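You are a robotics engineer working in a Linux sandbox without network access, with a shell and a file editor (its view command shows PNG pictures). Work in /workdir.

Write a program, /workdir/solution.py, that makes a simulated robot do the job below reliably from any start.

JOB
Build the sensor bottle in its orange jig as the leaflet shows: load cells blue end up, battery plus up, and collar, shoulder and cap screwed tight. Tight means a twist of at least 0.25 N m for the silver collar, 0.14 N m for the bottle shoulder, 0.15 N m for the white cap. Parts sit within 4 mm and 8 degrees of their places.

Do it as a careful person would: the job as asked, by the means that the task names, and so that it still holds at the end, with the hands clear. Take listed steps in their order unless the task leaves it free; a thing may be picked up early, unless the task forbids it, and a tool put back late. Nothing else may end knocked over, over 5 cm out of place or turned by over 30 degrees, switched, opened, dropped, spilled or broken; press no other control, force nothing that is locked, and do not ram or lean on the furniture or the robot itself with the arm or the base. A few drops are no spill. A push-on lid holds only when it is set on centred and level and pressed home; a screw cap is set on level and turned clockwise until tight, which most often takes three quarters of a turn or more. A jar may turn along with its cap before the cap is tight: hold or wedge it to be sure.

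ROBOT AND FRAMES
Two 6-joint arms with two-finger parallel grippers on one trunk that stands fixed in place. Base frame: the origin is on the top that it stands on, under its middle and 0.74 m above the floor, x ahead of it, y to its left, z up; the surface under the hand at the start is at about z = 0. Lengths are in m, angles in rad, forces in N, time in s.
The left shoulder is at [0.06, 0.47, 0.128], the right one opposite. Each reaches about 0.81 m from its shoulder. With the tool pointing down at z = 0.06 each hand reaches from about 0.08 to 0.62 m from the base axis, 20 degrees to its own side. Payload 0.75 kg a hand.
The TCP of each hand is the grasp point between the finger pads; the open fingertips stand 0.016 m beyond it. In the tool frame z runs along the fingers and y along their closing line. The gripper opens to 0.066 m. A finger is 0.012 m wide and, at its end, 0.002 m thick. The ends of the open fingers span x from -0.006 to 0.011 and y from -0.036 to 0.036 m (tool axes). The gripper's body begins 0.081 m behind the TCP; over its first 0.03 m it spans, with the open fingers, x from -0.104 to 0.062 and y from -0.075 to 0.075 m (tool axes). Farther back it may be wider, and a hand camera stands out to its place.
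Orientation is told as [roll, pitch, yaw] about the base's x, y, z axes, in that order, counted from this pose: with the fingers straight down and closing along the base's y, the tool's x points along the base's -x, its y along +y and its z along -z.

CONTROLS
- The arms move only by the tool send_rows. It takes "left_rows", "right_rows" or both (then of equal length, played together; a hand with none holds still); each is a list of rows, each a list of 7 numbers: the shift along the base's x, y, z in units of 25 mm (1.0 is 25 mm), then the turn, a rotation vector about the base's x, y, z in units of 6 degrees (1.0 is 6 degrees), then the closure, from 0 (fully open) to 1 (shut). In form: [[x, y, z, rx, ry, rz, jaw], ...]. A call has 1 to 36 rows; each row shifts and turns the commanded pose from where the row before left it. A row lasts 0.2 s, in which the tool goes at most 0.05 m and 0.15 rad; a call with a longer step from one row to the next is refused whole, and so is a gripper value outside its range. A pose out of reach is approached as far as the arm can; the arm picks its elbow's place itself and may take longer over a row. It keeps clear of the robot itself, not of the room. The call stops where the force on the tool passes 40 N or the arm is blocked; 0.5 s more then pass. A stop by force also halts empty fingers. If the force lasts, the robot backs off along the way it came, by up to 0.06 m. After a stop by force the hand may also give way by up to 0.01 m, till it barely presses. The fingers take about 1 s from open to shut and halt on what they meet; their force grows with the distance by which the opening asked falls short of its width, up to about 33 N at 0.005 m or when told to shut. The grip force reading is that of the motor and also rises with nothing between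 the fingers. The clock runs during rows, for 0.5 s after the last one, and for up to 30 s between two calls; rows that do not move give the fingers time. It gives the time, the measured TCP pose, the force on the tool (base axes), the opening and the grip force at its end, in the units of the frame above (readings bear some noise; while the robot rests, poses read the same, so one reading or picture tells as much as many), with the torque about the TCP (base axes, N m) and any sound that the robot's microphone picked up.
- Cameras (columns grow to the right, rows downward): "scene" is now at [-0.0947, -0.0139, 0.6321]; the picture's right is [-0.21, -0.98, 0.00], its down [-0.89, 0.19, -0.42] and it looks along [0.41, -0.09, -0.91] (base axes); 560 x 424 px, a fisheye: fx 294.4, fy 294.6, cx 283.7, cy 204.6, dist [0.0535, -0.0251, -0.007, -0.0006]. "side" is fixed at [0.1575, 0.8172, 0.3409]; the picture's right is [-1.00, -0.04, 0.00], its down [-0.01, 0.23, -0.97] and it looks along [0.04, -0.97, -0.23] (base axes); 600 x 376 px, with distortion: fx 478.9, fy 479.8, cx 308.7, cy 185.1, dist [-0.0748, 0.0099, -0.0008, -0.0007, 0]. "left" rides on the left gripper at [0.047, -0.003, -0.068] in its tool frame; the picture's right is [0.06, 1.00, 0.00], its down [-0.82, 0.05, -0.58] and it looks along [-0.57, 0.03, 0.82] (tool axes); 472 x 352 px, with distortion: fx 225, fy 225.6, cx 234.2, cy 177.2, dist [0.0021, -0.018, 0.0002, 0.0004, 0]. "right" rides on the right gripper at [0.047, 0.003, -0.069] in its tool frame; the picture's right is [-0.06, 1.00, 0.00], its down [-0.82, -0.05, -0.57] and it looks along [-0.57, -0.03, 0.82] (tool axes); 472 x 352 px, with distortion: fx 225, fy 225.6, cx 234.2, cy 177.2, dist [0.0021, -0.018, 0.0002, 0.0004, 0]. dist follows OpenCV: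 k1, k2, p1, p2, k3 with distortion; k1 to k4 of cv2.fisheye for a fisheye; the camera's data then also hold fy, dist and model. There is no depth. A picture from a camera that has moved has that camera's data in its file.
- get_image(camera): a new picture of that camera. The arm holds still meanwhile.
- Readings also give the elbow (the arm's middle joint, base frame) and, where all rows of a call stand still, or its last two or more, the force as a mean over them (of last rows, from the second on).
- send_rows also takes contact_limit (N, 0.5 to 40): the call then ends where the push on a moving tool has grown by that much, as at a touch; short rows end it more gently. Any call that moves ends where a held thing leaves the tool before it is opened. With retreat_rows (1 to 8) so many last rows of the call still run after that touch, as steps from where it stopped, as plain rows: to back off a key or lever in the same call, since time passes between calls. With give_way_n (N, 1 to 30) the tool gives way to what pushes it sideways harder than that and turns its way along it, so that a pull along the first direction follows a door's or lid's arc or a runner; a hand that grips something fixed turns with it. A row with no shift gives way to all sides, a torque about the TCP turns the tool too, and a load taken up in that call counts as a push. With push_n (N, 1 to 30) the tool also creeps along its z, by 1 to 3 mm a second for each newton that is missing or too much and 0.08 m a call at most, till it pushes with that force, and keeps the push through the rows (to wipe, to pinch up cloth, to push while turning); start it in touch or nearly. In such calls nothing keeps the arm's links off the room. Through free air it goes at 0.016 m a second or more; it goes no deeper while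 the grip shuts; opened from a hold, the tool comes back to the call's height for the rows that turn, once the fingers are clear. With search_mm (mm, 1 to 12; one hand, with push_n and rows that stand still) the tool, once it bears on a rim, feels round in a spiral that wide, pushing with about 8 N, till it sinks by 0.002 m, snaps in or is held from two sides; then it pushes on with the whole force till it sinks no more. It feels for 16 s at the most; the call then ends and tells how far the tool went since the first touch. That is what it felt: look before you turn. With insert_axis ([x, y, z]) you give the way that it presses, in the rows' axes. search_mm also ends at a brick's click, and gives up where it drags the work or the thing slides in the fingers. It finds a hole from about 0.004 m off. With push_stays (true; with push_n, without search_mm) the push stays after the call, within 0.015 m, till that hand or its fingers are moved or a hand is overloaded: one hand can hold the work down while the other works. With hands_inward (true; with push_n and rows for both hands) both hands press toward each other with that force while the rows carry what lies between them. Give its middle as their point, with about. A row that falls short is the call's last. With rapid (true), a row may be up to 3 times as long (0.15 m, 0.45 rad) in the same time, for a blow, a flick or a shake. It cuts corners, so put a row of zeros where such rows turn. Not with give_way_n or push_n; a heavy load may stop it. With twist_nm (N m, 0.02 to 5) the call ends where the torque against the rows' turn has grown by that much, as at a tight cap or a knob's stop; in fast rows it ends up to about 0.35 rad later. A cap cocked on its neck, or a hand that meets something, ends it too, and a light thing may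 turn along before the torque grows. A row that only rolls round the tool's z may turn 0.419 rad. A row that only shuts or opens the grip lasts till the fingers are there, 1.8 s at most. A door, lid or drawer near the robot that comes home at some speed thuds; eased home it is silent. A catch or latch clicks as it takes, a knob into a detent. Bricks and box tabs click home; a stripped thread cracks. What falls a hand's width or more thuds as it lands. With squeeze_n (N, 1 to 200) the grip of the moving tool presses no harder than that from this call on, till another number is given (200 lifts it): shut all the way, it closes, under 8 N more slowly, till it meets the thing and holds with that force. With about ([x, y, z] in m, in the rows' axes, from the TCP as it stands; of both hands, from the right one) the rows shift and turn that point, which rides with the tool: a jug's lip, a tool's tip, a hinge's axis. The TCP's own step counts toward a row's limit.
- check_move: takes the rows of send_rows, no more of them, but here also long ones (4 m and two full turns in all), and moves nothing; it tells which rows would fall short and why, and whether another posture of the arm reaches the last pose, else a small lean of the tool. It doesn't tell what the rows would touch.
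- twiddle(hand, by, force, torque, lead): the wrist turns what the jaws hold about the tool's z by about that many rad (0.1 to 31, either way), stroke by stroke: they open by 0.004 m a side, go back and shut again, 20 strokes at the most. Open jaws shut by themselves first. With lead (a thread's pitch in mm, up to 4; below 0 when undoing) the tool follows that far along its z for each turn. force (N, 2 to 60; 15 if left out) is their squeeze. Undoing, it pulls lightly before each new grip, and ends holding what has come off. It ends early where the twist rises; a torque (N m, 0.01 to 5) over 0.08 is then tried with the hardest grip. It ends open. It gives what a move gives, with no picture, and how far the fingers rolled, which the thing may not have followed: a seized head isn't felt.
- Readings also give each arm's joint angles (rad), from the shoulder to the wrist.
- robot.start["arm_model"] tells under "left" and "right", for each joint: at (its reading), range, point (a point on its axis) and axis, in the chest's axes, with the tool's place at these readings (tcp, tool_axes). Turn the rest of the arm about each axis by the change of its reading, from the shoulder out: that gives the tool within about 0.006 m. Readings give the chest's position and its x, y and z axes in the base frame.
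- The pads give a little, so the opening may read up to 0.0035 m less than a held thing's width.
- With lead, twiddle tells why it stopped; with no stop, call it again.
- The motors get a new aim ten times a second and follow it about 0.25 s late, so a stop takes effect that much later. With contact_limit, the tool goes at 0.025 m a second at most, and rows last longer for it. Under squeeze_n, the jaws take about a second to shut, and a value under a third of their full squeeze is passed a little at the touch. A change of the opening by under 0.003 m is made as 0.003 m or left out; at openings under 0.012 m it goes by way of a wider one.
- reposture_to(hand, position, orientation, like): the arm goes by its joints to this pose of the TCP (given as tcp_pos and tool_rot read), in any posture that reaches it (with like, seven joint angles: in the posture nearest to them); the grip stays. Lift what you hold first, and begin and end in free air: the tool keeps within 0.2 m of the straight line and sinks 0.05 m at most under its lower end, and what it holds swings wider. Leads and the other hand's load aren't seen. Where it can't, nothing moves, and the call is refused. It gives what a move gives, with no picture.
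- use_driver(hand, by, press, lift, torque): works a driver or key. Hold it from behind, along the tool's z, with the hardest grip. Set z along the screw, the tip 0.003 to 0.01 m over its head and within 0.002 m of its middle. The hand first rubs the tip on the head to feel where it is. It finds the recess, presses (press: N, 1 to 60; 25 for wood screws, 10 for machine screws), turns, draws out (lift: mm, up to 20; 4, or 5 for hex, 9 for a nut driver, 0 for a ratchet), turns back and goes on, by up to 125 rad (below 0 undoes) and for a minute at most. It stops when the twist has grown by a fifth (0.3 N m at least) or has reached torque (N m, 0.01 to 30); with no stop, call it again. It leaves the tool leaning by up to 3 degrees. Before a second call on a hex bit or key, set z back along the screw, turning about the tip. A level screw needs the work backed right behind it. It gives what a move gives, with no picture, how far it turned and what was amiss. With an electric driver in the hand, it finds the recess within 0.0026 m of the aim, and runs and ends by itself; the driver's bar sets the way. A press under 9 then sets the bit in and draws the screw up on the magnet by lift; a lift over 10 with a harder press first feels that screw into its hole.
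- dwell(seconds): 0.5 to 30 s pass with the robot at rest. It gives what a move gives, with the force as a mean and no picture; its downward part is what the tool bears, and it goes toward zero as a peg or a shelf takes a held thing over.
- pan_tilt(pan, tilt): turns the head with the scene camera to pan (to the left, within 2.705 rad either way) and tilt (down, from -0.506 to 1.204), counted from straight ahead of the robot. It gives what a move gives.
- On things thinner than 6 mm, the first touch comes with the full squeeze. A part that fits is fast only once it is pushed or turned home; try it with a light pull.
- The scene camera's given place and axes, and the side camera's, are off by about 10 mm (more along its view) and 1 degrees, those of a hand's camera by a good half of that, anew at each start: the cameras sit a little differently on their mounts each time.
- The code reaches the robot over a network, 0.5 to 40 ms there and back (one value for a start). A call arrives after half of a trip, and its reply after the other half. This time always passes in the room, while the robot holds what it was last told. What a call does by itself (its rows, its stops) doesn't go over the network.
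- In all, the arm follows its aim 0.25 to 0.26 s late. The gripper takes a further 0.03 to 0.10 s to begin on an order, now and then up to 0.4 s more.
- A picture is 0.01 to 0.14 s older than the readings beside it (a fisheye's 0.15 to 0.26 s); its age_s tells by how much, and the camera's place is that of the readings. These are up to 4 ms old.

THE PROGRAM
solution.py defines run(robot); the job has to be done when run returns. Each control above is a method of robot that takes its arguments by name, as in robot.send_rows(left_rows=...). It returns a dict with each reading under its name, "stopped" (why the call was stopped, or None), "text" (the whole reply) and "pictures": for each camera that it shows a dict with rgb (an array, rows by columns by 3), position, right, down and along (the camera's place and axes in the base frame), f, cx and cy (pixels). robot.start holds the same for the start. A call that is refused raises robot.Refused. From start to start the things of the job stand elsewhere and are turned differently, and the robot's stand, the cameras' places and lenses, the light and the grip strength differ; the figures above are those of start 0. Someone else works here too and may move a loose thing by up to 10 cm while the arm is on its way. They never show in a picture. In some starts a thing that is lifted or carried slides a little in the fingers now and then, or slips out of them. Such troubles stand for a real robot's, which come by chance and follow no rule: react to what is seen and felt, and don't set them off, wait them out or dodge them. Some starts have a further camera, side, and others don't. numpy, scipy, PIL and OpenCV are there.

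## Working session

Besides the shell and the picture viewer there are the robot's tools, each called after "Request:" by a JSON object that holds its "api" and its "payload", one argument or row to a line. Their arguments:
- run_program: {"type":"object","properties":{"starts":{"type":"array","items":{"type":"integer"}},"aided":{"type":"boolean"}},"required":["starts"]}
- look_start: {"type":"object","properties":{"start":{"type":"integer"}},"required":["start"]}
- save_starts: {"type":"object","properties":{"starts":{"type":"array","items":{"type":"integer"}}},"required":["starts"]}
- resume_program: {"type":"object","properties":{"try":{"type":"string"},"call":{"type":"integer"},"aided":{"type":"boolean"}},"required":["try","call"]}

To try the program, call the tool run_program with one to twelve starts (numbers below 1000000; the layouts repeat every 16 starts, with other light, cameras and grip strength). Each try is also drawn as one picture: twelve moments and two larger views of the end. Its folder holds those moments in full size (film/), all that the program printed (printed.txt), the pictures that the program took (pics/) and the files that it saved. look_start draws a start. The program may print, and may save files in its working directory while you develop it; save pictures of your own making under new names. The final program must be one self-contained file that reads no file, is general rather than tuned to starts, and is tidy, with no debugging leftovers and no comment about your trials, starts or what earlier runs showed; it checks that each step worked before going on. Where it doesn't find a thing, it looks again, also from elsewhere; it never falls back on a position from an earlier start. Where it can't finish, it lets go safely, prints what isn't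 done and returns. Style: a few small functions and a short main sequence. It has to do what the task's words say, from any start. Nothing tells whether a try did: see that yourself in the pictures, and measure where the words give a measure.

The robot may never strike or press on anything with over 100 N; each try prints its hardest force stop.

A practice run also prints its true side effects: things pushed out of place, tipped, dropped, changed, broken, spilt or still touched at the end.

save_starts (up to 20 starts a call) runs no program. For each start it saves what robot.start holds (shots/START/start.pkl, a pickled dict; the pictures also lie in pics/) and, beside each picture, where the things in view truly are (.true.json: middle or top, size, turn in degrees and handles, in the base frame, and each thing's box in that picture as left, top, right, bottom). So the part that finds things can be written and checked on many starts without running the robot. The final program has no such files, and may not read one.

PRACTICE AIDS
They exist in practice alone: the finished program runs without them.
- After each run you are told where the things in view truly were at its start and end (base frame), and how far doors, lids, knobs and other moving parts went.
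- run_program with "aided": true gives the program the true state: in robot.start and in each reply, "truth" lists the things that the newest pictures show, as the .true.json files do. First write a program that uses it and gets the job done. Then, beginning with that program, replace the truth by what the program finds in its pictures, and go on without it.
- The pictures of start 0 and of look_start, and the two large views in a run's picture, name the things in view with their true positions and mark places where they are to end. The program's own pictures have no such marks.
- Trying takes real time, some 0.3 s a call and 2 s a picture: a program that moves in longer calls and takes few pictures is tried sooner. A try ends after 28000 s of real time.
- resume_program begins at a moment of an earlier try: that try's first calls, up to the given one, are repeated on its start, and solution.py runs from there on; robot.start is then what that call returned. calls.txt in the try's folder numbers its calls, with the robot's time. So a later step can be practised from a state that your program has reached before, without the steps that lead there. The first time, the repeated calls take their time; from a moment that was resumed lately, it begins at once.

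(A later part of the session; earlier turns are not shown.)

```bash
cd /workdir/dev; ls -la; wc -l *.py; cat build.sh; cat a_base.py b_vis.py
```

```text
total 168
drwxr-xr-x 3 agent agent  4096 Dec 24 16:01 .
drwxr-xr-x 8 agent agent  4096 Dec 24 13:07 ..
-rw-r--r-- 1 agent agent  5302 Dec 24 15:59 a_base.py
-rw-r--r-- 1 agent agent 13563 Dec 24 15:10 b_vis.py
-rwxr-xr-x 1 agent agent   216 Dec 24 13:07 build.sh
-rw-r--r-- 1 agent agent  4511 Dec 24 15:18 c_shapes.py
-rw-r--r-- 1 agent agent   995 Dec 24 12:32 crop.py
-rw-r--r-- 1 agent agent  3635 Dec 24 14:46 d_calib.py
-rw-r--r-- 1 agent agent  2550 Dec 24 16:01 dry.py
-rw-r--r-- 1 agent agent  6932 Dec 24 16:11 e_arm.py
-rw-r--r-- 1 agent agent  5098 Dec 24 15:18 f_plan.py
-rw-r--r-- 1 agent agent  7601 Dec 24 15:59 g_grips.py
-rw-r--r-- 1 agent agent  4656 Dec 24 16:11 h_bench.py
-rw-r--r-- 1 agent agent  8665 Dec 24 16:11 i_steps.py
-rw-r--r-- 1 agent agent   662 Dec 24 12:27 mont.py
-rw-r--r-- 1 agent agent   510 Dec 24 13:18 off.py
drwxr-xr-x 2 agent agent  4096 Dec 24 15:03 old
-rw-r--r-- 1 agent agent   816 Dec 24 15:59 plan_all.py
-rw-r--r-- 1 agent agent   715 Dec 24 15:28 plan_early.py
-rwxr-xr-x 1 agent agent   273 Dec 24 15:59 show.sh
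-rw-r--r-- 1 agent agent  1922 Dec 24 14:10 t0.py
-rw-r--r-- 1 agent agent   228 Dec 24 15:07 t4.py
-rw-r--r-- 1 agent agent   345 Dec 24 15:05 t5.py
-rw-r--r-- 1 agent agent   329 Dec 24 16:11 t6.py
-rw-r--r-- 1 agent agent   443 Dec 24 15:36 t7.py
-rw-r--r-- 1 agent agent   571 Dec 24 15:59 t8.py
-rw-r--r-- 1 agent agent   556 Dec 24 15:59 t9.py
-rw-r--r-- 1 agent agent  4381 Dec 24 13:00 tools.py
-rw-r--r-- 1 agent agent  7262 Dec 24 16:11 z_debug.py
  148 a_base.py
  270 b_vis.py
   98 c_shapes.py
   19 crop.py
   91 d_calib.py
   44 dry.py
  143 e_arm.py
  106 f_plan.py
  153 g_grips.py
  100 h_bench.py
  210 i_steps.py
   15 mont.py
    9 off.py
   16 plan_all.py
   11 plan_early.py
   41 t0.py
    6 t4.py
   11 t5.py
    9 t6.py
   12 t7.py
   16 t8.py
   15 t9.py
   76 tools.py
  133 z_debug.py
 1752 total
#!/bin/bash
# build.sh [extra files]
cd /workdir/dev; cat a_*.py b_*.py c_*.py d_*.py e_*.py f_*.py g_*.py $(ls h_*.py i_*.py j_*.py 2>/dev/null) "$@" > /workdir/solution.py
python -m py_compile /workdir/solution.py
"""Builds the sensor bottle in its jig with two arms.

Every part has a small 3D model.  The models are fitted to the edges in the hand cameras'
pictures, which tells where a part and its place truly are; the arms are then corrected
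until the two line up.  Lengths are in metres, poses are 4 x 4 matrices.
"""
from collections import namedtuple
from functools import cache
from itertools import product

import cv2
import numpy as np
from scipy.optimize import linear_sum_assignment
from scipy.spatial import cKDTree
from scipy.spatial.transform import Rotation

MM = 0.001
DEG = np.pi / 180
X, Y, Z = np.eye(3)
TOOL_DOWN = np.diag([-1.0, 1.0, -1.0])


# ---------------------------------------------------------------- poses

def pose(shift=(0, 0, 0), turn=(0, 0, 0)):
    """A pose from a shift and a rotation vector or matrix."""
    T = np.eye(4)
    T[:3, :3] = turn if np.ndim(turn) == 2 else cv2.Rodrigues(np.array(turn, float))[0]
    T[:3, 3] = shift
    return T


def inv(T):
    return pose(-T[:3, :3].T @ T[:3, 3], T[:3, :3].T)


def apply(T, points):
    return np.asarray(points) @ T[:3, :3].T + T[:3, 3]


def rotvec(R):
    return Rotation.from_matrix(R[:3, :3]).as_rotvec()


def gap(A, B):
    """The shift and the turn that take pose A to pose B."""
    return np.r_[B[:3, 3] - A[:3, 3], rotvec(B[:3, :3] @ A[:3, :3].T)]


def moved(T, step):
    """Pose T after a shift and a turn about its own origin."""
    return pose(T[:3, 3] + step[:3], pose(turn=step[3:])[:3, :3] @ T[:3, :3])


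def norm(v):
    return np.linalg.norm(v, axis=-1)


def unit(v):
    return v / (norm(v)[..., None] + 1e-12)


def raised(T, height):
    return pose(Z * height) @ T


def angle_about(axis, a, b):
    """The turn about the axis that takes direction a toward direction b."""
    return np.arctan2(axis @ np.cross(a, b), a @ b - (a @ axis) * (b @ axis))


def tool_pose(reading, side):
    R = Rotation.from_euler("xyz", reading[side + "_tool_rot"]).as_matrix()
    return pose(reading[side + "_tcp_pos"], R @ TOOL_DOWN)


class Chain:
    """The kinematics of one arm."""

    def __init__(self, start, side):
        model = start["arm_model"][side]
        used = [i for i, axis in enumerate(model["axis"]) if any(axis)]
        chest = np.array(start["chest position"])
        self.zero = np.array(model["at"])[used]
        self.range = np.array(model["range"])[used]
        self.points = np.array(model["point"])[used] + chest
        self.axes = unit(np.array(model["axis"])[used])
        R = Rotation.from_matrix(np.array(model["tool_axes"]).T).as_matrix()
        self.tool = pose(model["tcp"] + chest, R)
        self.shoulder = self.points[1]

    def links(self, q):
        """How the links have moved from where the model tells them."""
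        T, result = np.eye(4), []
        for axis, point, angle in zip(self.axes, self.points, q - self.zero):
            link = pose(turn=axis * angle)
            link[:3, 3] = point - link[:3, :3] @ point
            T = T @ link
            result.append(T)
        return np.array(result)

    def forward(self, q):
        return self.links(q)[-1] @ self.tool

    def joint_axes(self, q):
        """A point on each joint's axis, and its direction."""
        links = self.links(q)
        return (np.einsum("nij,nj->ni", links[:, :3, :3], self.points) + links[:, :3, 3],
                np.einsum("nij,nj->ni", links[:, :3, :3], self.axes))

    def jacobian(self, q, point):
        """How each joint shifts this point of the tool, and turns the tool."""
        points, axes = self.joint_axes(q)
        return np.c_[np.cross(axes, point - points), axes].T

    def levers(self, q):
        """The lever by which the hand's weight works on each joint."""
        return self.jacobian(q, apply(self.forward(q), [0, 0, -0.1]))[2]

    def inverse(self, goal, forward=None, rounds=3):
        """The joint angles at which forward() gives this pose of the tool, or None."""
        aim = goal
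        for _ in range(rounds - 1):
            q = self.ideal_inverse(aim)
            if q is None:
                return None
            aim = goal @ inv((forward or self.forward)(q)) @ aim
        return self.ideal_inverse(aim)

    def ideal_inverse(self, goal):
        def turned(*joints):
            return np.linalg.multi_dot([np.eye(3)] + [pose(turn=axes[i] * turns[i])[:3, :3] for i in joints])

        axes, turns, z = self.axes, np.zeros(6), self.tool[:3, 2]
        shoulder, elbow, wrist = self.points[[1, 2, 4]]
        whole = goal @ inv(self.tool)
        upper, fore, reach = elbow - shoulder, wrist - elbow, apply(whole, wrist) - shoulder
        bend = (reach @ reach - upper @ upper - fore @ fore) / (2 * norm(upper) * norm(fore))
        if abs(bend) >= 1:
            return None
        turns[0] = angle_about(axes[0], wrist - shoulder, reach)
        turns[2] = np.arccos(bend) - angle_about(axes[2], upper, fore)
        turns[1] = angle_about(axes[1], upper + turned(2) @ fore, reach @ turned(0))
        rest = turned(0, 1, 2).T @ whole[:3, :3]
        turns[3] = angle_about(axes[3], z, rest @ z)
        turns[4] = angle_about(axes[4], z, rest @ z @ turned(3))
        turns[5] = angle_about(axes[5], axes[4], rest @ axes[4] @ turned(3, 4))
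        return (self.zero + turns + np.pi) % (2 * np.pi) - np.pi


# ---------------------------------------------------------------- fitting models to pictures

COLOURS = {
    "table": (130, 130, 130), "orange": (180, 88, 35), "green": (40, 125, 50),
    "hole": (12, 25, 12), "black": (32, 32, 32), "blue": (50, 85, 165),
    "white": (195, 192, 185), "brass": (150, 105, 25), "purple": (68, 32, 95),
    "yellow": (190, 150, 30), "teal": (40, 135, 135), "metal": (135, 135, 135),
    "finger": (32, 32, 32),
}
STUFF = {name: i for i, name in enumerate(COLOURS)}


def tint(rgb):
    """Brightness (as a logarithm) and two hue values that hardly change with the light."""
    rgb = np.asarray(rgb, np.float32)
    r, g, b = rgb[..., 0], rgb[..., 1], rgb[..., 2]
    total = r + g + b + 60
    return np.stack([0.25 * np.log(total), (r - g) / total, (r + g - 2 * b) / total / 1.7], -1)


TINTS = tint(list(COLOURS.values()))


class Mesh:
    """Triangles with a material each, and the edges between them."""

    def __init__(self, faces):
        tris = [(f[0], f[i], f[i + 1], STUFF[m]) for f, m in faces for i in range(1, len(f) - 1)]
        corners = np.array([t[:3] for t in tris], float) * MM
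        normals = np.cross(corners[:, 1] - corners[:, 0], corners[:, 2] - corners[:, 0])
        keep = norm(normals) > 1e-12
        self.corners, self.normals = corners[keep], unit(normals[keep] * 1e6)
        self.stuff = np.array([t[3] for t in tris])[keep]
        sides = {}
        for i, tri in enumerate(np.round(self.corners, 6).tolist()):
            for a, b in ((0, 1), (1, 2), (2, 0)):
                sides.setdefault(tuple(sorted((tuple(tri[a]), tuple(tri[b])))), []).append(i)
        self.edges = np.array(list(sides))
        self.beside = np.array([(f[0], f[-1]) for f in sides.values()])
        a, b = self.beside.T
        self.sharp = ((a == b) | (self.stuff[a] != self.stuff[b])
                      | (np.sum(self.normals[a] * self.normals[b], 1) < 0.8))

    def cloud(self, spacing):
        """Points all over the surface, about so many millimetres apart."""
        a, b, c = self.corners.transpose(1, 0, 2)
        share = np.cumsum(norm(np.cross(b - a, c - a))) / (spacing * MM) ** 2 / 2
        chosen = np.searchsorted(share, np.arange(0.5, share[-1]))
        weights = np.random.default_rng(0).dirichlet([0.7] * 3, len(chosen))
        return np.einsum("ij,ijk->ik", weights, self.corners[chosen])


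class Body:
    """A mesh at a pose in the camera's frame.  With a covariance, the pose is to be fitted."""

    def __init__(self, mesh, T, cov=None):
        self.mesh, self.T, self.prior, self.cov = mesh, T, T, cov
        self.match, self.count, self.doubt = 0.0, 0, cov


class View:
    """One picture and its lens."""

    def __init__(self, picture):
        self.rgb = picture["rgb"].astype(np.float32)
        self.focal = np.array([picture["f"], picture["fy"]])
        self.centre = np.array([picture["cx"], picture["cy"]])
        self.dist = np.array(picture["dist"], float)
        self.fisheye = picture["model"] == "fisheye"
        axes = np.array([picture["right"], picture["down"], picture["along"]]).T
        self.T = pose(picture["position"], Rotation.from_matrix(axes).as_matrix())
        pixels = self.rgb[::4, ::4].reshape(-1, 3)
        grey = pixels[(np.ptp(pixels, axis=1) < 0.25 * pixels.max(1)) & (pixels.max(1) > 75)]
        if len(grey) > 200:
            self.rgb *= (135 / np.median(grey, axis=0)).astype(np.float32)
        self.tint = tint(self.rgb)

    def project(self, points):
        """Pixels of points given in the camera's frame."""
        xy = points[..., :2] / np.maximum(points[..., 2:], 1e-3)
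        r2 = np.sum(xy ** 2, -1, keepdims=True)
        if self.fisheye:
            r = np.sqrt(r2) + 1e-9
            t = np.arctan(r)
            xy = xy * t * (1 + sum(k * t ** (2 * i + 2) for i, k in enumerate(self.dist))) / r
        else:
            k1, k2, p1, p2, k3 = self.dist
            r2 = np.minimum(r2, 2.5)
            p = np.array([p2, p1])
            xy = xy * (1 + k1 * r2 + k2 * r2 ** 2 + k3 * r2 ** 3 + 2 * (xy @ p)[..., None]) + r2 * p
        return xy * self.focal + self.centre

    def ray(self, pixels):
        """Directions (z = 1) of pixels in the camera's frame."""
        pixels = np.asarray(pixels, float)
        xy = (pixels - self.centre) / self.focal
        for _ in range(25):
            rays = np.concatenate([xy, np.ones_like(xy[..., :1])], -1)
            xy = xy + (pixels - self.project(rays)) / self.focal
        return rays

    def inside(self, pixels, margin=3):
        size = np.array(self.rgb.shape[1::-1])
        return np.all((pixels > margin) & (pixels < size - 1 - margin), -1)


def first_hits(rays, corners):
    """For each ray (z = 1), the index of the nearest triangle that it meets (or -1), and its depth."""
    a, b, c = corners.transpose(1, 0, 2)
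    sides = np.stack([np.cross(b, c), np.cross(c, a), np.cross(a, b)])
    sides /= np.sum(a * sides[0], 1)[:, None] + 1e-30
    flat = corners[..., :2] / np.maximum(corners[..., 2:], 1e-4)
    low, high = flat.min(1), flat.max(1)
    hits, depths = np.full(len(rays), -1), np.full(len(rays), np.inf)
    for batch in np.array_split(np.argsort(rays[:, 0]), len(rays) // 100 + 1):
        near = np.flatnonzero(np.all((high >= rays[batch, :2].min(0, initial=9))
                                     & (low <= rays[batch, :2].max(0, initial=-9)), 1))
        if len(near):
            weights = sides[:, near] @ rays[batch].T
            nearness = np.where(weights.min(0) >= 0, weights.sum(0), 0)
            hits[batch] = np.where(nearness.max(0) > 0, near[nearness.argmax(0)], -1)
            depths[batch] = 1 / (nearness.max(0) + 1e-9)
    return hits, depths


def outline(view, bodies, spacing=2.5):
    """For each body: points and directions of its visible edges, and the materials beside them."""
    corners = [apply(b.T, b.mesh.corners) for b in bodies]
    front = [np.sum(c[:, 0] * (b.mesh.normals @ b.T[:3, :3].T), 1) < 0 for b, c in zip(bodies, corners)]
    shown = np.flatnonzero(np.concatenate(front))
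    scene = np.concatenate(corners)[shown]
    stuff = np.concatenate([b.mesh.stuff for b in bodies])
    result = []
    for body, facing in zip(bodies, front):
        if body.cov is None:
            result.append(None)
            continue
        f = facing[body.mesh.beside]
        chosen = (f[:, 0] != f[:, 1]) | (body.mesh.sharp & f.any(1))
        ends = body.mesh.edges[chosen]
        pixels = view.project(apply(body.T, ends))
        total = np.r_[0, np.cumsum(np.minimum(norm(pixels[:, 1] - pixels[:, 0]), 400))]
        marks = np.arange(spacing / 2, total[-1], spacing)
        edge = np.searchsorted(total, marks) - 1
        along = ends[edge, 1] - ends[edge, 0]
        points = ends[edge, 0] + along * ((marks - total[edge]) / np.diff(total)[edge])[:, None]
        seen = apply(body.T, points)
        rays = seen / np.maximum(seen[:, 2:], 1e-3)
        keep = (seen[:, 2] > 0.02) & (norm(rays[:, :2]) < 1.6) & view.inside(view.project(seen))
        points, along, rays = points[keep], unit(along[keep]), rays[keep]
        across = unit(np.cross(rays, along @ body.T[:3, :3].T) * [1, 1, 0]) * 2e-4
        hits, depths = first_hits(np.r_[rays - across, rays + across], scene)
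        visible = depths.reshape(2, -1).max(0) > seen[keep, 2] - 0.3 * MM
        sides = np.where(hits < 0, STUFF["table"], stuff[shown[hits]]).reshape(2, -1).T
        visible &= np.any(sides != STUFF["finger"], axis=1)
        result.append((points[visible], along[visible], sides[visible]))
    return result


def edge_normals(view, T, points, along):
    seen = apply(T, points)
    pixels = view.project(seen)
    tangent = unit(view.project(seen + 1e-4 * along @ T[:3, :3].T) - pixels)
    return seen, pixels, np.c_[-tangent[:, 1], tangent[:, 0]]


def edge_evidence(view, pixels, normals, sides, reach):
    """Along each normal: offsets, the picture's contrast there, and how it suits the materials."""
    offsets = np.arange(-reach - 0.5, reach + 0.6, 0.5)
    line = pixels[:, None] + offsets[:, None] * normals[:, None]
    tangent = np.c_[normals[:, 1], -normals[:, 0]][:, None]
    grids = [(line + k * tangent).astype(np.float32) for k in (-1, 0, 1)]
    rgb = sum(cv2.remap(view.rgb, g, None, cv2.INTER_CUBIC, borderMode=cv2.BORDER_REPLICATE)
              for g in grids) / 3
    contrast = norm(rgb[:, 2:] - rgb[:, :-2])
    tints = tint(np.maximum(rgb, 0))
    wide = np.pad(tints, ((0, 0), (1, 1), (0, 0)), "edge")
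    change = wide[:, 4:] - wide[:, :-4]
    expected = TINTS[sides[:, 1]] - TINTS[sides[:, 0]]
    size = norm(expected)[:, None]
    known = np.sum(change * expected[:, None], 2) / (size + 1e-6)
    suits = np.clip(known / (0.3 * size + 0.01), 0, 1) * np.clip(known / (norm(change) + 1e-6), 0, 1)
    shading = np.abs(change[..., 0])
    blind = 0.5 * np.clip(shading / 0.06, 0, 1) * (shading / (norm(change) + 1e-6)) ** 4
    return offsets[1:-1], contrast, np.where(size > 0.07, suits, blind)


def pose_slopes(view, T, seen, pixels, normals):
    """How far each edge moves along its normal for a shift and turn of the body."""
    shift = np.stack([np.sum((view.project(seen + 1e-5 * e) - pixels) * normals, 1) / 1e-5
                      for e in np.eye(3)], 1)
    return np.c_[shift, np.cross(seen - T[:3, 3], shift)]


def slide_into_place(view, body, edges, reach):
    """Coarse fit: the shift across the picture, then each other likely change, that suits best."""
    def score(shifts):
        index = np.clip(np.round((shifts - offsets[0]) * 2).astype(int), 0, len(offsets) - 1)
        return suits[np.arange(len(points)), index].mean(1)

    points, along, sides = (e[::1 + len(e) // 400] for e in edges)
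    seen, pixels, normals = edge_normals(view, body.T, points, along)
    offsets, _, suits = edge_evidence(view, pixels, normals, sides, int(reach * 1.5))
    suits = cv2.blur(cv2.dilate(suits.astype(np.float32), np.ones((1, 3))), (5, 1))
    grid = np.mgrid[-reach:reach + 1, -reach:reach + 1].reshape(2, -1).T
    shift = grid[np.argmax(score(grid @ normals.T) * (1 - 0.15 * (norm(grid) / reach) ** 2))]
    slopes = pose_slopes(view, body.T, seen, pixels, normals)
    lhs = slopes.T @ slopes / len(points) * 4 + np.linalg.inv(body.cov)
    step = np.linalg.solve(lhs, slopes.T @ (normals @ shift) / len(points) * 4)
    root = np.linalg.cholesky(body.cov)
    for mode in np.linalg.svd(slopes @ root, full_matrices=False)[2] @ root.T:
        sizes = np.linspace(-1, 1, 31) * min(3, reach / np.abs(slopes @ mode).max())
        step += mode * sizes[np.argmax(score((step + sizes[:, None] * mode) @ slopes.T) - 0.002 * sizes ** 2)]
    body.T = moved(body.T, step)


def nearest_edges(view, pixels, normals, sides, reach):
    """The offset of the best edge near each point, and how far it is to be trusted."""
    offsets, contrast, suits = edge_evidence(view, pixels, normals, sides, int(reach + 1))
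    mid = contrast[:, 1:-1]
    peak = (mid >= contrast[:, :-2]) & (mid > contrast[:, 2:])
    worth = peak * suits[:, 1:-1] * np.clip(mid / 14, 0, 1)
    best = (worth * np.exp(-0.5 * (offsets[1:-1] / (0.7 * reach)) ** 2)).argmax(1)
    rows = np.arange(len(best))
    a, b, c = (contrast[rows, best + k] for k in range(3))
    fine = np.clip(0.25 * (a - c) / (a - 2 * b + c - 1e-6), -0.25, 0.25)
    return offsets[best + 1] + fine, worth[rows, best]


def refine(view, body, edges, reach):
    """One round of the fine fit.  All edges between the same two materials may be a little off alike."""
    points, along, sides = edges
    seen, pixels, normals = edge_normals(view, body.T, points, along)
    found, worth = nearest_edges(view, pixels, normals, sides, reach)
    pairs = sides.min(1) * len(STUFF) + sides.max(1)
    blur = (pairs[:, None] == np.unique(pairs)) * np.sign(sides[:, :1] - sides[:, 1:]) * 0.2
    slopes = np.c_[pose_slopes(view, body.T, seen, pixels, normals), blur]
    stiff, (back, step) = np.eye(slopes.shape[1]), np.zeros((2, slopes.shape[1]))
    stiff[:6, :6], back[:6] = np.linalg.inv(body.cov), gap(body.T, body.prior)
    for width in (1.5 * reach, reach, 0.7 * reach, 0.7 * reach):
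        weight = worth * np.clip(1 - ((found - slopes @ step) / width) ** 2, 0, 1) ** 2
        lhs = slopes.T * weight @ slopes + stiff
        step = np.linalg.solve(lhs, slopes.T @ (weight * found) + stiff @ back)
    body.T = moved(body.T, step[:6])
    clear = norm(TINTS[sides[:, 1]] - TINTS[sides[:, 0]]) > 0.07
    clear = clear if clear.sum() > 0.25 * len(clear) else ~clear
    good = (np.abs(found - slopes @ step) < 1.0) & (worth > 0.15)
    body.match, body.count, body.doubt = good[clear].mean(), int(good.sum()), np.linalg.inv(lhs)[:6, :6]


def fit(view, bodies, reach=12):
    """Fits the poses of all bodies that have a covariance; the others only hide things."""
    for stage in ((0,), (5, 4, 3), (2.5, 2, 1.5), (1.5, 1.5))[0 if reach else 1:]:
        for body, edges in zip(bodies, outline(view, bodies)):
            if edges is None or len(edges[0]) < 12:
                continue
            for width in stage:
                refine(view, body, edges, width) if width else slide_into_place(view, body, edges, reach)


def best_fit(view, mesh, guesses, cov, reach, others=()):
    """Fits the mesh from each of these poses.  Returns the body that suits the picture best."""
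    bodies = [Body(mesh, T, cov) for T in guesses]
    for body in bodies:
        fit(view, [body, *others], reach)
    best = max(bodies, key=lambda body: body.match)
    fit(view, [best, *others], 4)
    return best
```

```bash
cd /workdir/dev; cat c_shapes.py d_calib.py e_arm.py
```

```text
# ---------------------------------------------------------------- shapes (in millimetres)

def lathe(profile, stuff, at=(0, 0), steps=48):
    """Faces of a turned shape.  The profile's (radius, height) points run up its outside."""
    angles = np.linspace(0, 2 * np.pi, steps + 1)
    rings = [np.c_[at[0] + r * np.cos(angles), at[1] + r * np.sin(angles), np.full(steps + 1, z)]
             for r, z in profile]
    stuff = [stuff] * len(profile) if isinstance(stuff, str) else stuff
    return [([a[i], a[i + 1], b[i + 1], b[i]], m)
            for a, b, m in zip(rings, rings[1:], stuff) for i in range(steps)]


def loft(lower, upper, stuff):
    """Faces of the solid between two convex outlines, both anticlockwise from above."""
    n = len(lower)
    walls = [[lower[i], lower[(i + 1) % n], upper[(i + 1) % n], upper[i]] for i in range(n)]
    return [(face, stuff) for face in walls + [lower[::-1], upper]]


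def rectangle(x, y, z, length, width):
    return [(x + a * length / 2, y + b * width / 2, z) for a, b in ((-1, -1), (1, -1), (1, 1), (-1, 1))]


def block(x, y, length, width, bottom, top, stuff):
    return loft(rectangle(x, y, bottom, length, width), rectangle(x, y, top, length, width), stuff)


def placed(faces, T):
    return [(apply(T, face), stuff) for face, stuff in faces]


def finger_faces(width):
    """The two fingertips at this opening, in the tool's frame."""
    def section(z, x0, x1, y0, y1):
        return rectangle((x0 + x1) / 2, (width + y0 + y1) / 2, z, x1 - x0, y1 - y0)
    return mirrored(loft(section(-26, -17.4, 16.5, 4.3, 20.3), section(16, -1.6, 8.4, -0.1, 1.4), "finger"))


def knuckle_faces(width):
    return mirrored(block(0, width / 2 + 20, 66, 34, -55, -24, "finger"))


def mirrored(faces):
    return faces + [([(x, -y, z) for x, y, z in face[::-1]], stuff) for face, stuff in faces]


def pad_faces():
    """A curved black shell on a white spine, whose foot is the tab that goes into the slot."""
    def arc(radius, angle, z):
        return radius * np.cos(angle) - PAD_RADIUS, radius * np.sin(angle), z
    angles, faces = np.linspace(-40, 40, 11) * DEG, block(0, 0, 3.5, 16, 0, 90.05, "white")
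    for a, b in zip(angles, angles[1:]):
        stave = loft(*([arc(26.9, a, z), arc(31, a, z), arc(31, b, z), arc(26.9, b, z)]
                       for z in (14.8, 90)), "black")
        faces += [stave[i] for i in (1, 3, 4, 5) + (0,) * bool(a == angles[0]) + (2,) * bool(b == angles[-1])]
    return faces


def frame_faces():
    """The green base with its eight slots, and the tube."""
    faces = lathe([(0, 17.5), (31, 17.5), (31, BASE_TOP), (0, BASE_TOP)], "green")
    faces += lathe([(10.5, BASE_TOP), (10.5, TUBE_TOP), (7.4, TUBE_TOP), (7.4, 100), (0, 100)],
                   ["metal", "metal", "hole", "hole"])
    slots = [(rectangle(CELL_RADIUS, 0, BASE_TOP + 0.02, 8.8, 12.8), "hole"),
             (rectangle(PAD_RADIUS, 0, BASE_TOP + 0.02, 4.3, 16.8), "hole")]
    return faces + [face for turn in QUARTERS for face in placed(slots, turn)]


def rack_faces():
    faces = block(0, 0, 116, 230, 0, 5, "white")
    for y in RACK_ROWS:
        faces += block(-30, y, 16.4, 20.2, 5, 20, "white") + block(30, y, 15, 30, 5, 20, "white")
    return faces


BASE_TOP, TUBE_TOP, CELL_RADIUS, PAD_RADIUS = 42, 126, 16.65, 25.3
RACK_ROWS = (-82.5, -27.5, 27.5, 82.5)
QUARTERS = [pose(turn=Z * k * 90 * DEG) for k in range(4)]
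SHAPES = {
    "jig": block(0, 0, 100.3, 100.3, 0, 5, "orange"),
    "frame": frame_faces(),
    "rack": rack_faces(),
    "stand": block(0, 0, 44, 44, 0, 5, "white") + lathe([(12.2, 5), (12.2, 25), (8.7, 25), (8.7, 5)], "white"),
    "weight": lathe([(0, 0), (7, 0), (7, 111), (0, 111)], "brass"),
    "cell": block(0, 0, 8, 12, 0, 54.4, "metal") + block(0, 0, 8, 12, 54.4, 64, "blue"),
    "pad": pad_faces(),
    "collar": lathe([(0, 0), (30.8, 0), (30.8, 5), (25, 5), (25, 29), (22.7, 29), (22.7, 24), (0, 24)],
                    "metal"),
    "board": lathe([(0, 0), (22.3, 0), (22.3, 1.8), (15.3, 1.8), (15.3, 13), (12.7, 13), (12.7, 2), (0, 2)],
                   "purple"),
    "battery": lathe([(0, 0), (12.1, 0), (12.1, 21), (9.7, 21), (0, 21)], ["yellow"] * 3 + ["metal"]),
    "shoulder": lathe([(0, 25), (28, 25), (28, 0), (30.8, 0), (30.8, 29.5), (17.4, 58.2), (12.9, 58.2),
                       (12.9, 79), (0, 79)], "green"),
    "ring": lathe([(14.3, 0), (21.2, 0), (21.2, 8.5), (14.3, 8.5), (14.3, 0)], "teal"),
    "cap": lathe([(0, 0), (16.8, 0), (16.8, 16.7), (0, 16.7)], "white"),
}


# ---------------------------------------------------------------- where a hand truly is

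class Calibration:
    """Learns one arm's errors from the camera poses that pictures of fixed things give.

    The errors: joint zeros (6), joint gains (6), sag under gravity (6), the arm's footing (6)
    and the camera's mount (6).
    """

    SPREAD = np.r_[[0.04] * 6, [0.008] * 6, [0.03] * 6, 0.015, 0.015, 0.003, 0.003, 0.003, 0.02,
                   [0.001] * 3, [0.008] * 3]

    def __init__(self, chain, mount):
        self.chain, self.first_mount = chain, mount
        self.errors, self.cov, self.sightings = np.zeros(30), np.diag(self.SPREAD ** 2), []

    @property
    def mount(self):
        return moved(self.first_mount, self.errors[24:])

    @property
    def footing(self):
        return moved(pose(self.chain.shoulder), self.errors[18:24]) @ pose(-self.chain.shoulder)

    def drivers(self, q):
        """What the gain and the sag of each joint are multiplied with."""
        return q - [1.0, 0.3, 1.2, 0, 1.5, 0], self.chain.levers(q) + [0, 0.4, 0.25, 0, 0, 0]

    def tool(self, q):
        """The tool's true pose at these joint readings."""
        zeros, gains, sags = self.errors[:18].reshape(3, 6)
        swing, load = self.drivers(q)
        return self.footing @ self.chain.forward(q + zeros + gains * swing + sags * load)

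    def joints(self, goal, rounds=3):
        """The joint readings at which the tool truly has this pose, or None."""
        back, zeros = inv(self.footing), self.errors[:6]
        q = self.chain.inverse(back @ goal, lambda q: back @ self.tool(q - zeros), rounds)
        return None if q is None else q - zeros

    def camera(self, q):
        """The camera's pose, and how it depends on the errors."""
        tool = self.tool(q)
        camera = tool @ self.mount
        swing, load = self.drivers(q)
        J = self.chain.jacobian(q + self.errors[:6], camera[:3, 3])
        return camera, np.c_[J, J * swing, J * load, lever_arm(camera[:3, 3] - self.chain.shoulder),
                             both(tool[:3, :3])]

    def doubt(self, q):
        """The camera's pose and its covariance."""
        camera, H = self.camera(q)
        return camera, H @ self.cov @ H.T + wobble(camera)

    def learn(self, q, camera, cov):
        self.sightings.append((q, camera, np.linalg.inv(cov + wobble(camera))))
        for _ in range(3):
            lhs, rhs = np.diag(self.SPREAD ** -2), -self.errors / self.SPREAD ** 2
            for q, camera, weight in self.sightings:
                expected, H = self.camera(q)
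                miss = gap(expected, camera)
                weight = weight / max(1.0, miss @ weight @ miss / 40) if len(self.sightings) > 4 else weight
                lhs, rhs = lhs + H.T @ weight @ H, rhs + H.T @ weight @ miss
            self.cov = np.linalg.inv(lhs)
            self.errors = self.errors + self.cov @ rhs


def both(R):
    """Turns a shift and a rotation vector together."""
    return np.kron(np.eye(2), R)


def lever_arm(offset):
    """Carries a shift and turn over to a point at this offset."""
    A = np.eye(6)
    A[:3, 3:] = np.cross(np.eye(3), offset).T
    return A


def spread(shift, turn, axes=np.eye(3)):
    """A pose's covariance from its likely errors in mm and degrees along the given axes."""
    sigma = np.r_[np.ones(3) * shift * MM, np.ones(3) * turn * DEG]
    return both(axes) @ np.diag(sigma ** 2) @ both(axes).T


def wobble(camera):
    """What no calibration explains: play in the joints and noise in the readings."""
    A = lever_arm(-0.1 * camera[:3, 2])
    return A @ spread(0.35, 0.12) @ A.T


# ---------------------------------------------------------------- moving an arm

class Setback(Exception):
    """A step did not work out."""


class Arm:
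    """One arm.  Each joint sags and trails its command by a dead band; the moves make up for both."""

    SAG = np.array([0, 39, 30, 80, 60, 0]) / 1000
    BAND = np.array([4, 10, 8, 3, 3.3, 4.4]) / 1000
    ROW = np.r_[[25 * MM] * 3, [6 * DEG] * 3]
    OPEN = 66

    def __init__(self, robot, side):
        self.robot, self.side, self.chain = robot, side, Chain(robot.start, side)
        self.read(robot.start)
        self.lead, self.bias, self.jaw, self.held = np.zeros(6), np.zeros(6), 0.0, None
        self.spin = np.sign(self.chain.axes[5] @ self.chain.tool[:3, 2])
        self.told_mount = inv(tool_pose(robot.start, side)) @ View(robot.start["pictures"][side]).T
        self.calibration = Calibration(self.chain, self.told_mount)

    @property
    def tool(self):
        return self.calibration.tool(self.q)

    def read(self, reply):
        self.reply = reply
        self.q = self.chain.inverse(tool_pose(reply, self.side))
        self.width = reply[self.side + "_gripper_width"] / MM

    def command(self, aim):
        """The pose to command so that the arm, sagging, comes to these joint angles."""
        return self.chain.forward(aim + self.SAG * self.chain.levers(aim) + self.bias)

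    def send(self, aims, **options):
        """Commands these joint angles in turn.  Returns why the arm stopped short, if it did."""
        poses = [self.command(aim) for aim in [self.q + self.lead, *aims]]
        rows = [[*(gap(a, b) / self.ROW), self.jaw] for a, b in zip(poses, poses[1:])]
        for i in range(0, len(rows), 36):
            self.read(self.robot.send_rows(**{self.side + "_rows": rows[i:i + 36]}, **options))
            if self.reply["stopped"]:
                self.lead = np.zeros(6)
                return self.reply["stopped"]
        self.lead = aims[-1] - self.q
        return None

    def follow(self, path, stride=35):
        """Goes through these joint angles, by so many millimetres a row at the most."""
        aims, q, lead = [], self.q, np.clip(self.lead, -self.BAND, self.BAND)
        for goal in path:
            lead = np.where(np.abs(goal - q) > 0.7 * self.BAND + 0.002, np.sign(goal - q) * self.BAND, lead)
            rows = int(self.sweep(q, goal) / (stride * MM) * 1.4) + 1
            shares = np.linspace(0, 1, rows + 1)[1:]
            shares = 0.6 * shares + 0.4 * (1 - np.cos(np.pi * shares)) / 2
            aims += [q + lead + (goal - q) * share for share in shares]
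            q = goal
        stopped = self.send(aims)
        lead = np.clip(self.lead, -self.BAND, self.BAND)
        self.lead, self.bias = lead, 0.9 * (self.bias + self.lead - lead)
        if stopped:
            raise Setback(f"the {self.side} arm stopped: {stopped}")

    def sweep(self, a, b):
        """How far the hand travels between two postures; a turn counts as at a 0.27 m radius."""
        poses = [self.chain.forward(q) for q in np.linspace(a, b, 5)]
        steps = [gap(p, q) for p, q in zip(poses, poses[1:])]
        return 4 * max(max(norm(step[:3]), 0.27 * norm(step[3:])) for step in steps)

    def joints(self, goal):
        q = self.calibration.joints(goal)
        if q is None:
            raise Setback(f"out of the {self.side} arm's reach")
        return q

    def go(self, goal, within=3, stride=12):
        """Takes the tool straight to this pose, till it is within so many millimetres."""
        for _ in range(4):
            start = self.tool
            step = gap(start, goal)
            if norm(step[:3]) < within * MM and norm(step[3:]) < 0.4 * within * DEG:
                return
            legs = int(norm(step[:3]) / 0.03) + 1
            self.follow([self.joints(moved(start, step * (i + 1) / legs)) for i in range(legs)], stride)

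    def lower(self, goal, point=(0, 0, 0), within=0.4):
        """Comes down on this pose in small steps, steering the given point of the tool, till it is
        there or stands on something.  Returns how far above the pose it has stopped.

        The joints that lower the hand never turn back, so only the first has a dead band to cross.
        """
        spot = apply(goal, point)
        slopes = self.chain.jacobian(self.q, spot)
        swing, pressing = slopes[:3, 0], -slopes[2] @ self.lead - np.abs(slopes[2]) @ self.BAND
        for i in range(40):
            tool = self.tool
            miss, turn = spot - apply(tool, point), gap(tool, goal)[3:]
            if miss[2] > -within * MM or pressing > 8 * MM:
                break
            aside, drop = miss @ unit(swing), np.clip(-0.35 * miss[2], 0.8 * MM, 6 * MM)
            if abs(aside) > within * MM and miss[2] > -2.5 * MM and i < 16:
                drop = 0
            along = np.clip(0.7 * (miss * [1, 1, 0] - aside * unit(swing)), -0.5 * drop, 0.5 * drop)
            turn *= 0.5 * (miss[2] < -5 * MM and norm(turn) > 0.7 * DEG)
            aim = self.lead + self.joints(moved(tool @ pose(point), np.r_[along - Z * drop, turn]) @ inv(pose(point)))
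            lead = np.clip(aim[0] - self.q[0], -0.007, 0.007)
            if abs(aside) > 0.75 * within * MM:
                aim[0] += 0.5 * aside / norm(swing) + np.sign(aside) * max(0, 0.003 - np.sign(aside) * lead)
            else:
                aim[0] -= 0.3 * lead
            if self.send([aim]):
                break
            sunk = apply(tool, point)[2] - apply(self.tool, point)[2]
            pressing = max(min(pressing, 0), pressing + drop - 1.15 * max(sunk, 0))
            note("   step", None, None, "h %.1f drop %.1f sunk %.1f pressing %.1f fz %.1f" % (-miss[2] / MM - sunk / MM, drop / MM, sunk / MM, pressing / MM, self.reply[self.side + "_force"][2]))
        return apply(self.tool, point)[2] - spot[2]

    def roll(self, angle):
        """Turns the wrist alone, clockwise as seen from above."""
        steps = np.linspace(0, angle, int(abs(angle) / 0.14) + 2)[1:]
        self.send([self.q + self.lead + np.eye(6)[5] * self.spin * step for step in steps])

    @property
    def twist(self):
        return self.reply[self.side + "_wrist_torque"][2]

    def grip(self, width, squeeze=200):
        """Sets the opening in millimetres."""
        self.jaw = float(np.clip(1 - width / self.OPEN, 0, 1))
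        self.send([self.q + self.lead] * 3, squeeze_n=squeeze)

    def look(self):
        """A picture from the hand's camera, which is placed where the calibration puts it."""
        view = View(self.robot.get_image(camera=self.side)["pictures"][self.side])
        view.T, view.cov = self.calibration.doubt(self.q)
        return view

    def finger_bodies(self, cov=None):
        """The fingers as the hand's camera sees them."""
        T = inv(self.calibration.mount)
        return [Body(Mesh(finger_faces(self.width)), T, cov), Body(Mesh(knuckle_faces(self.width)), T)]
```

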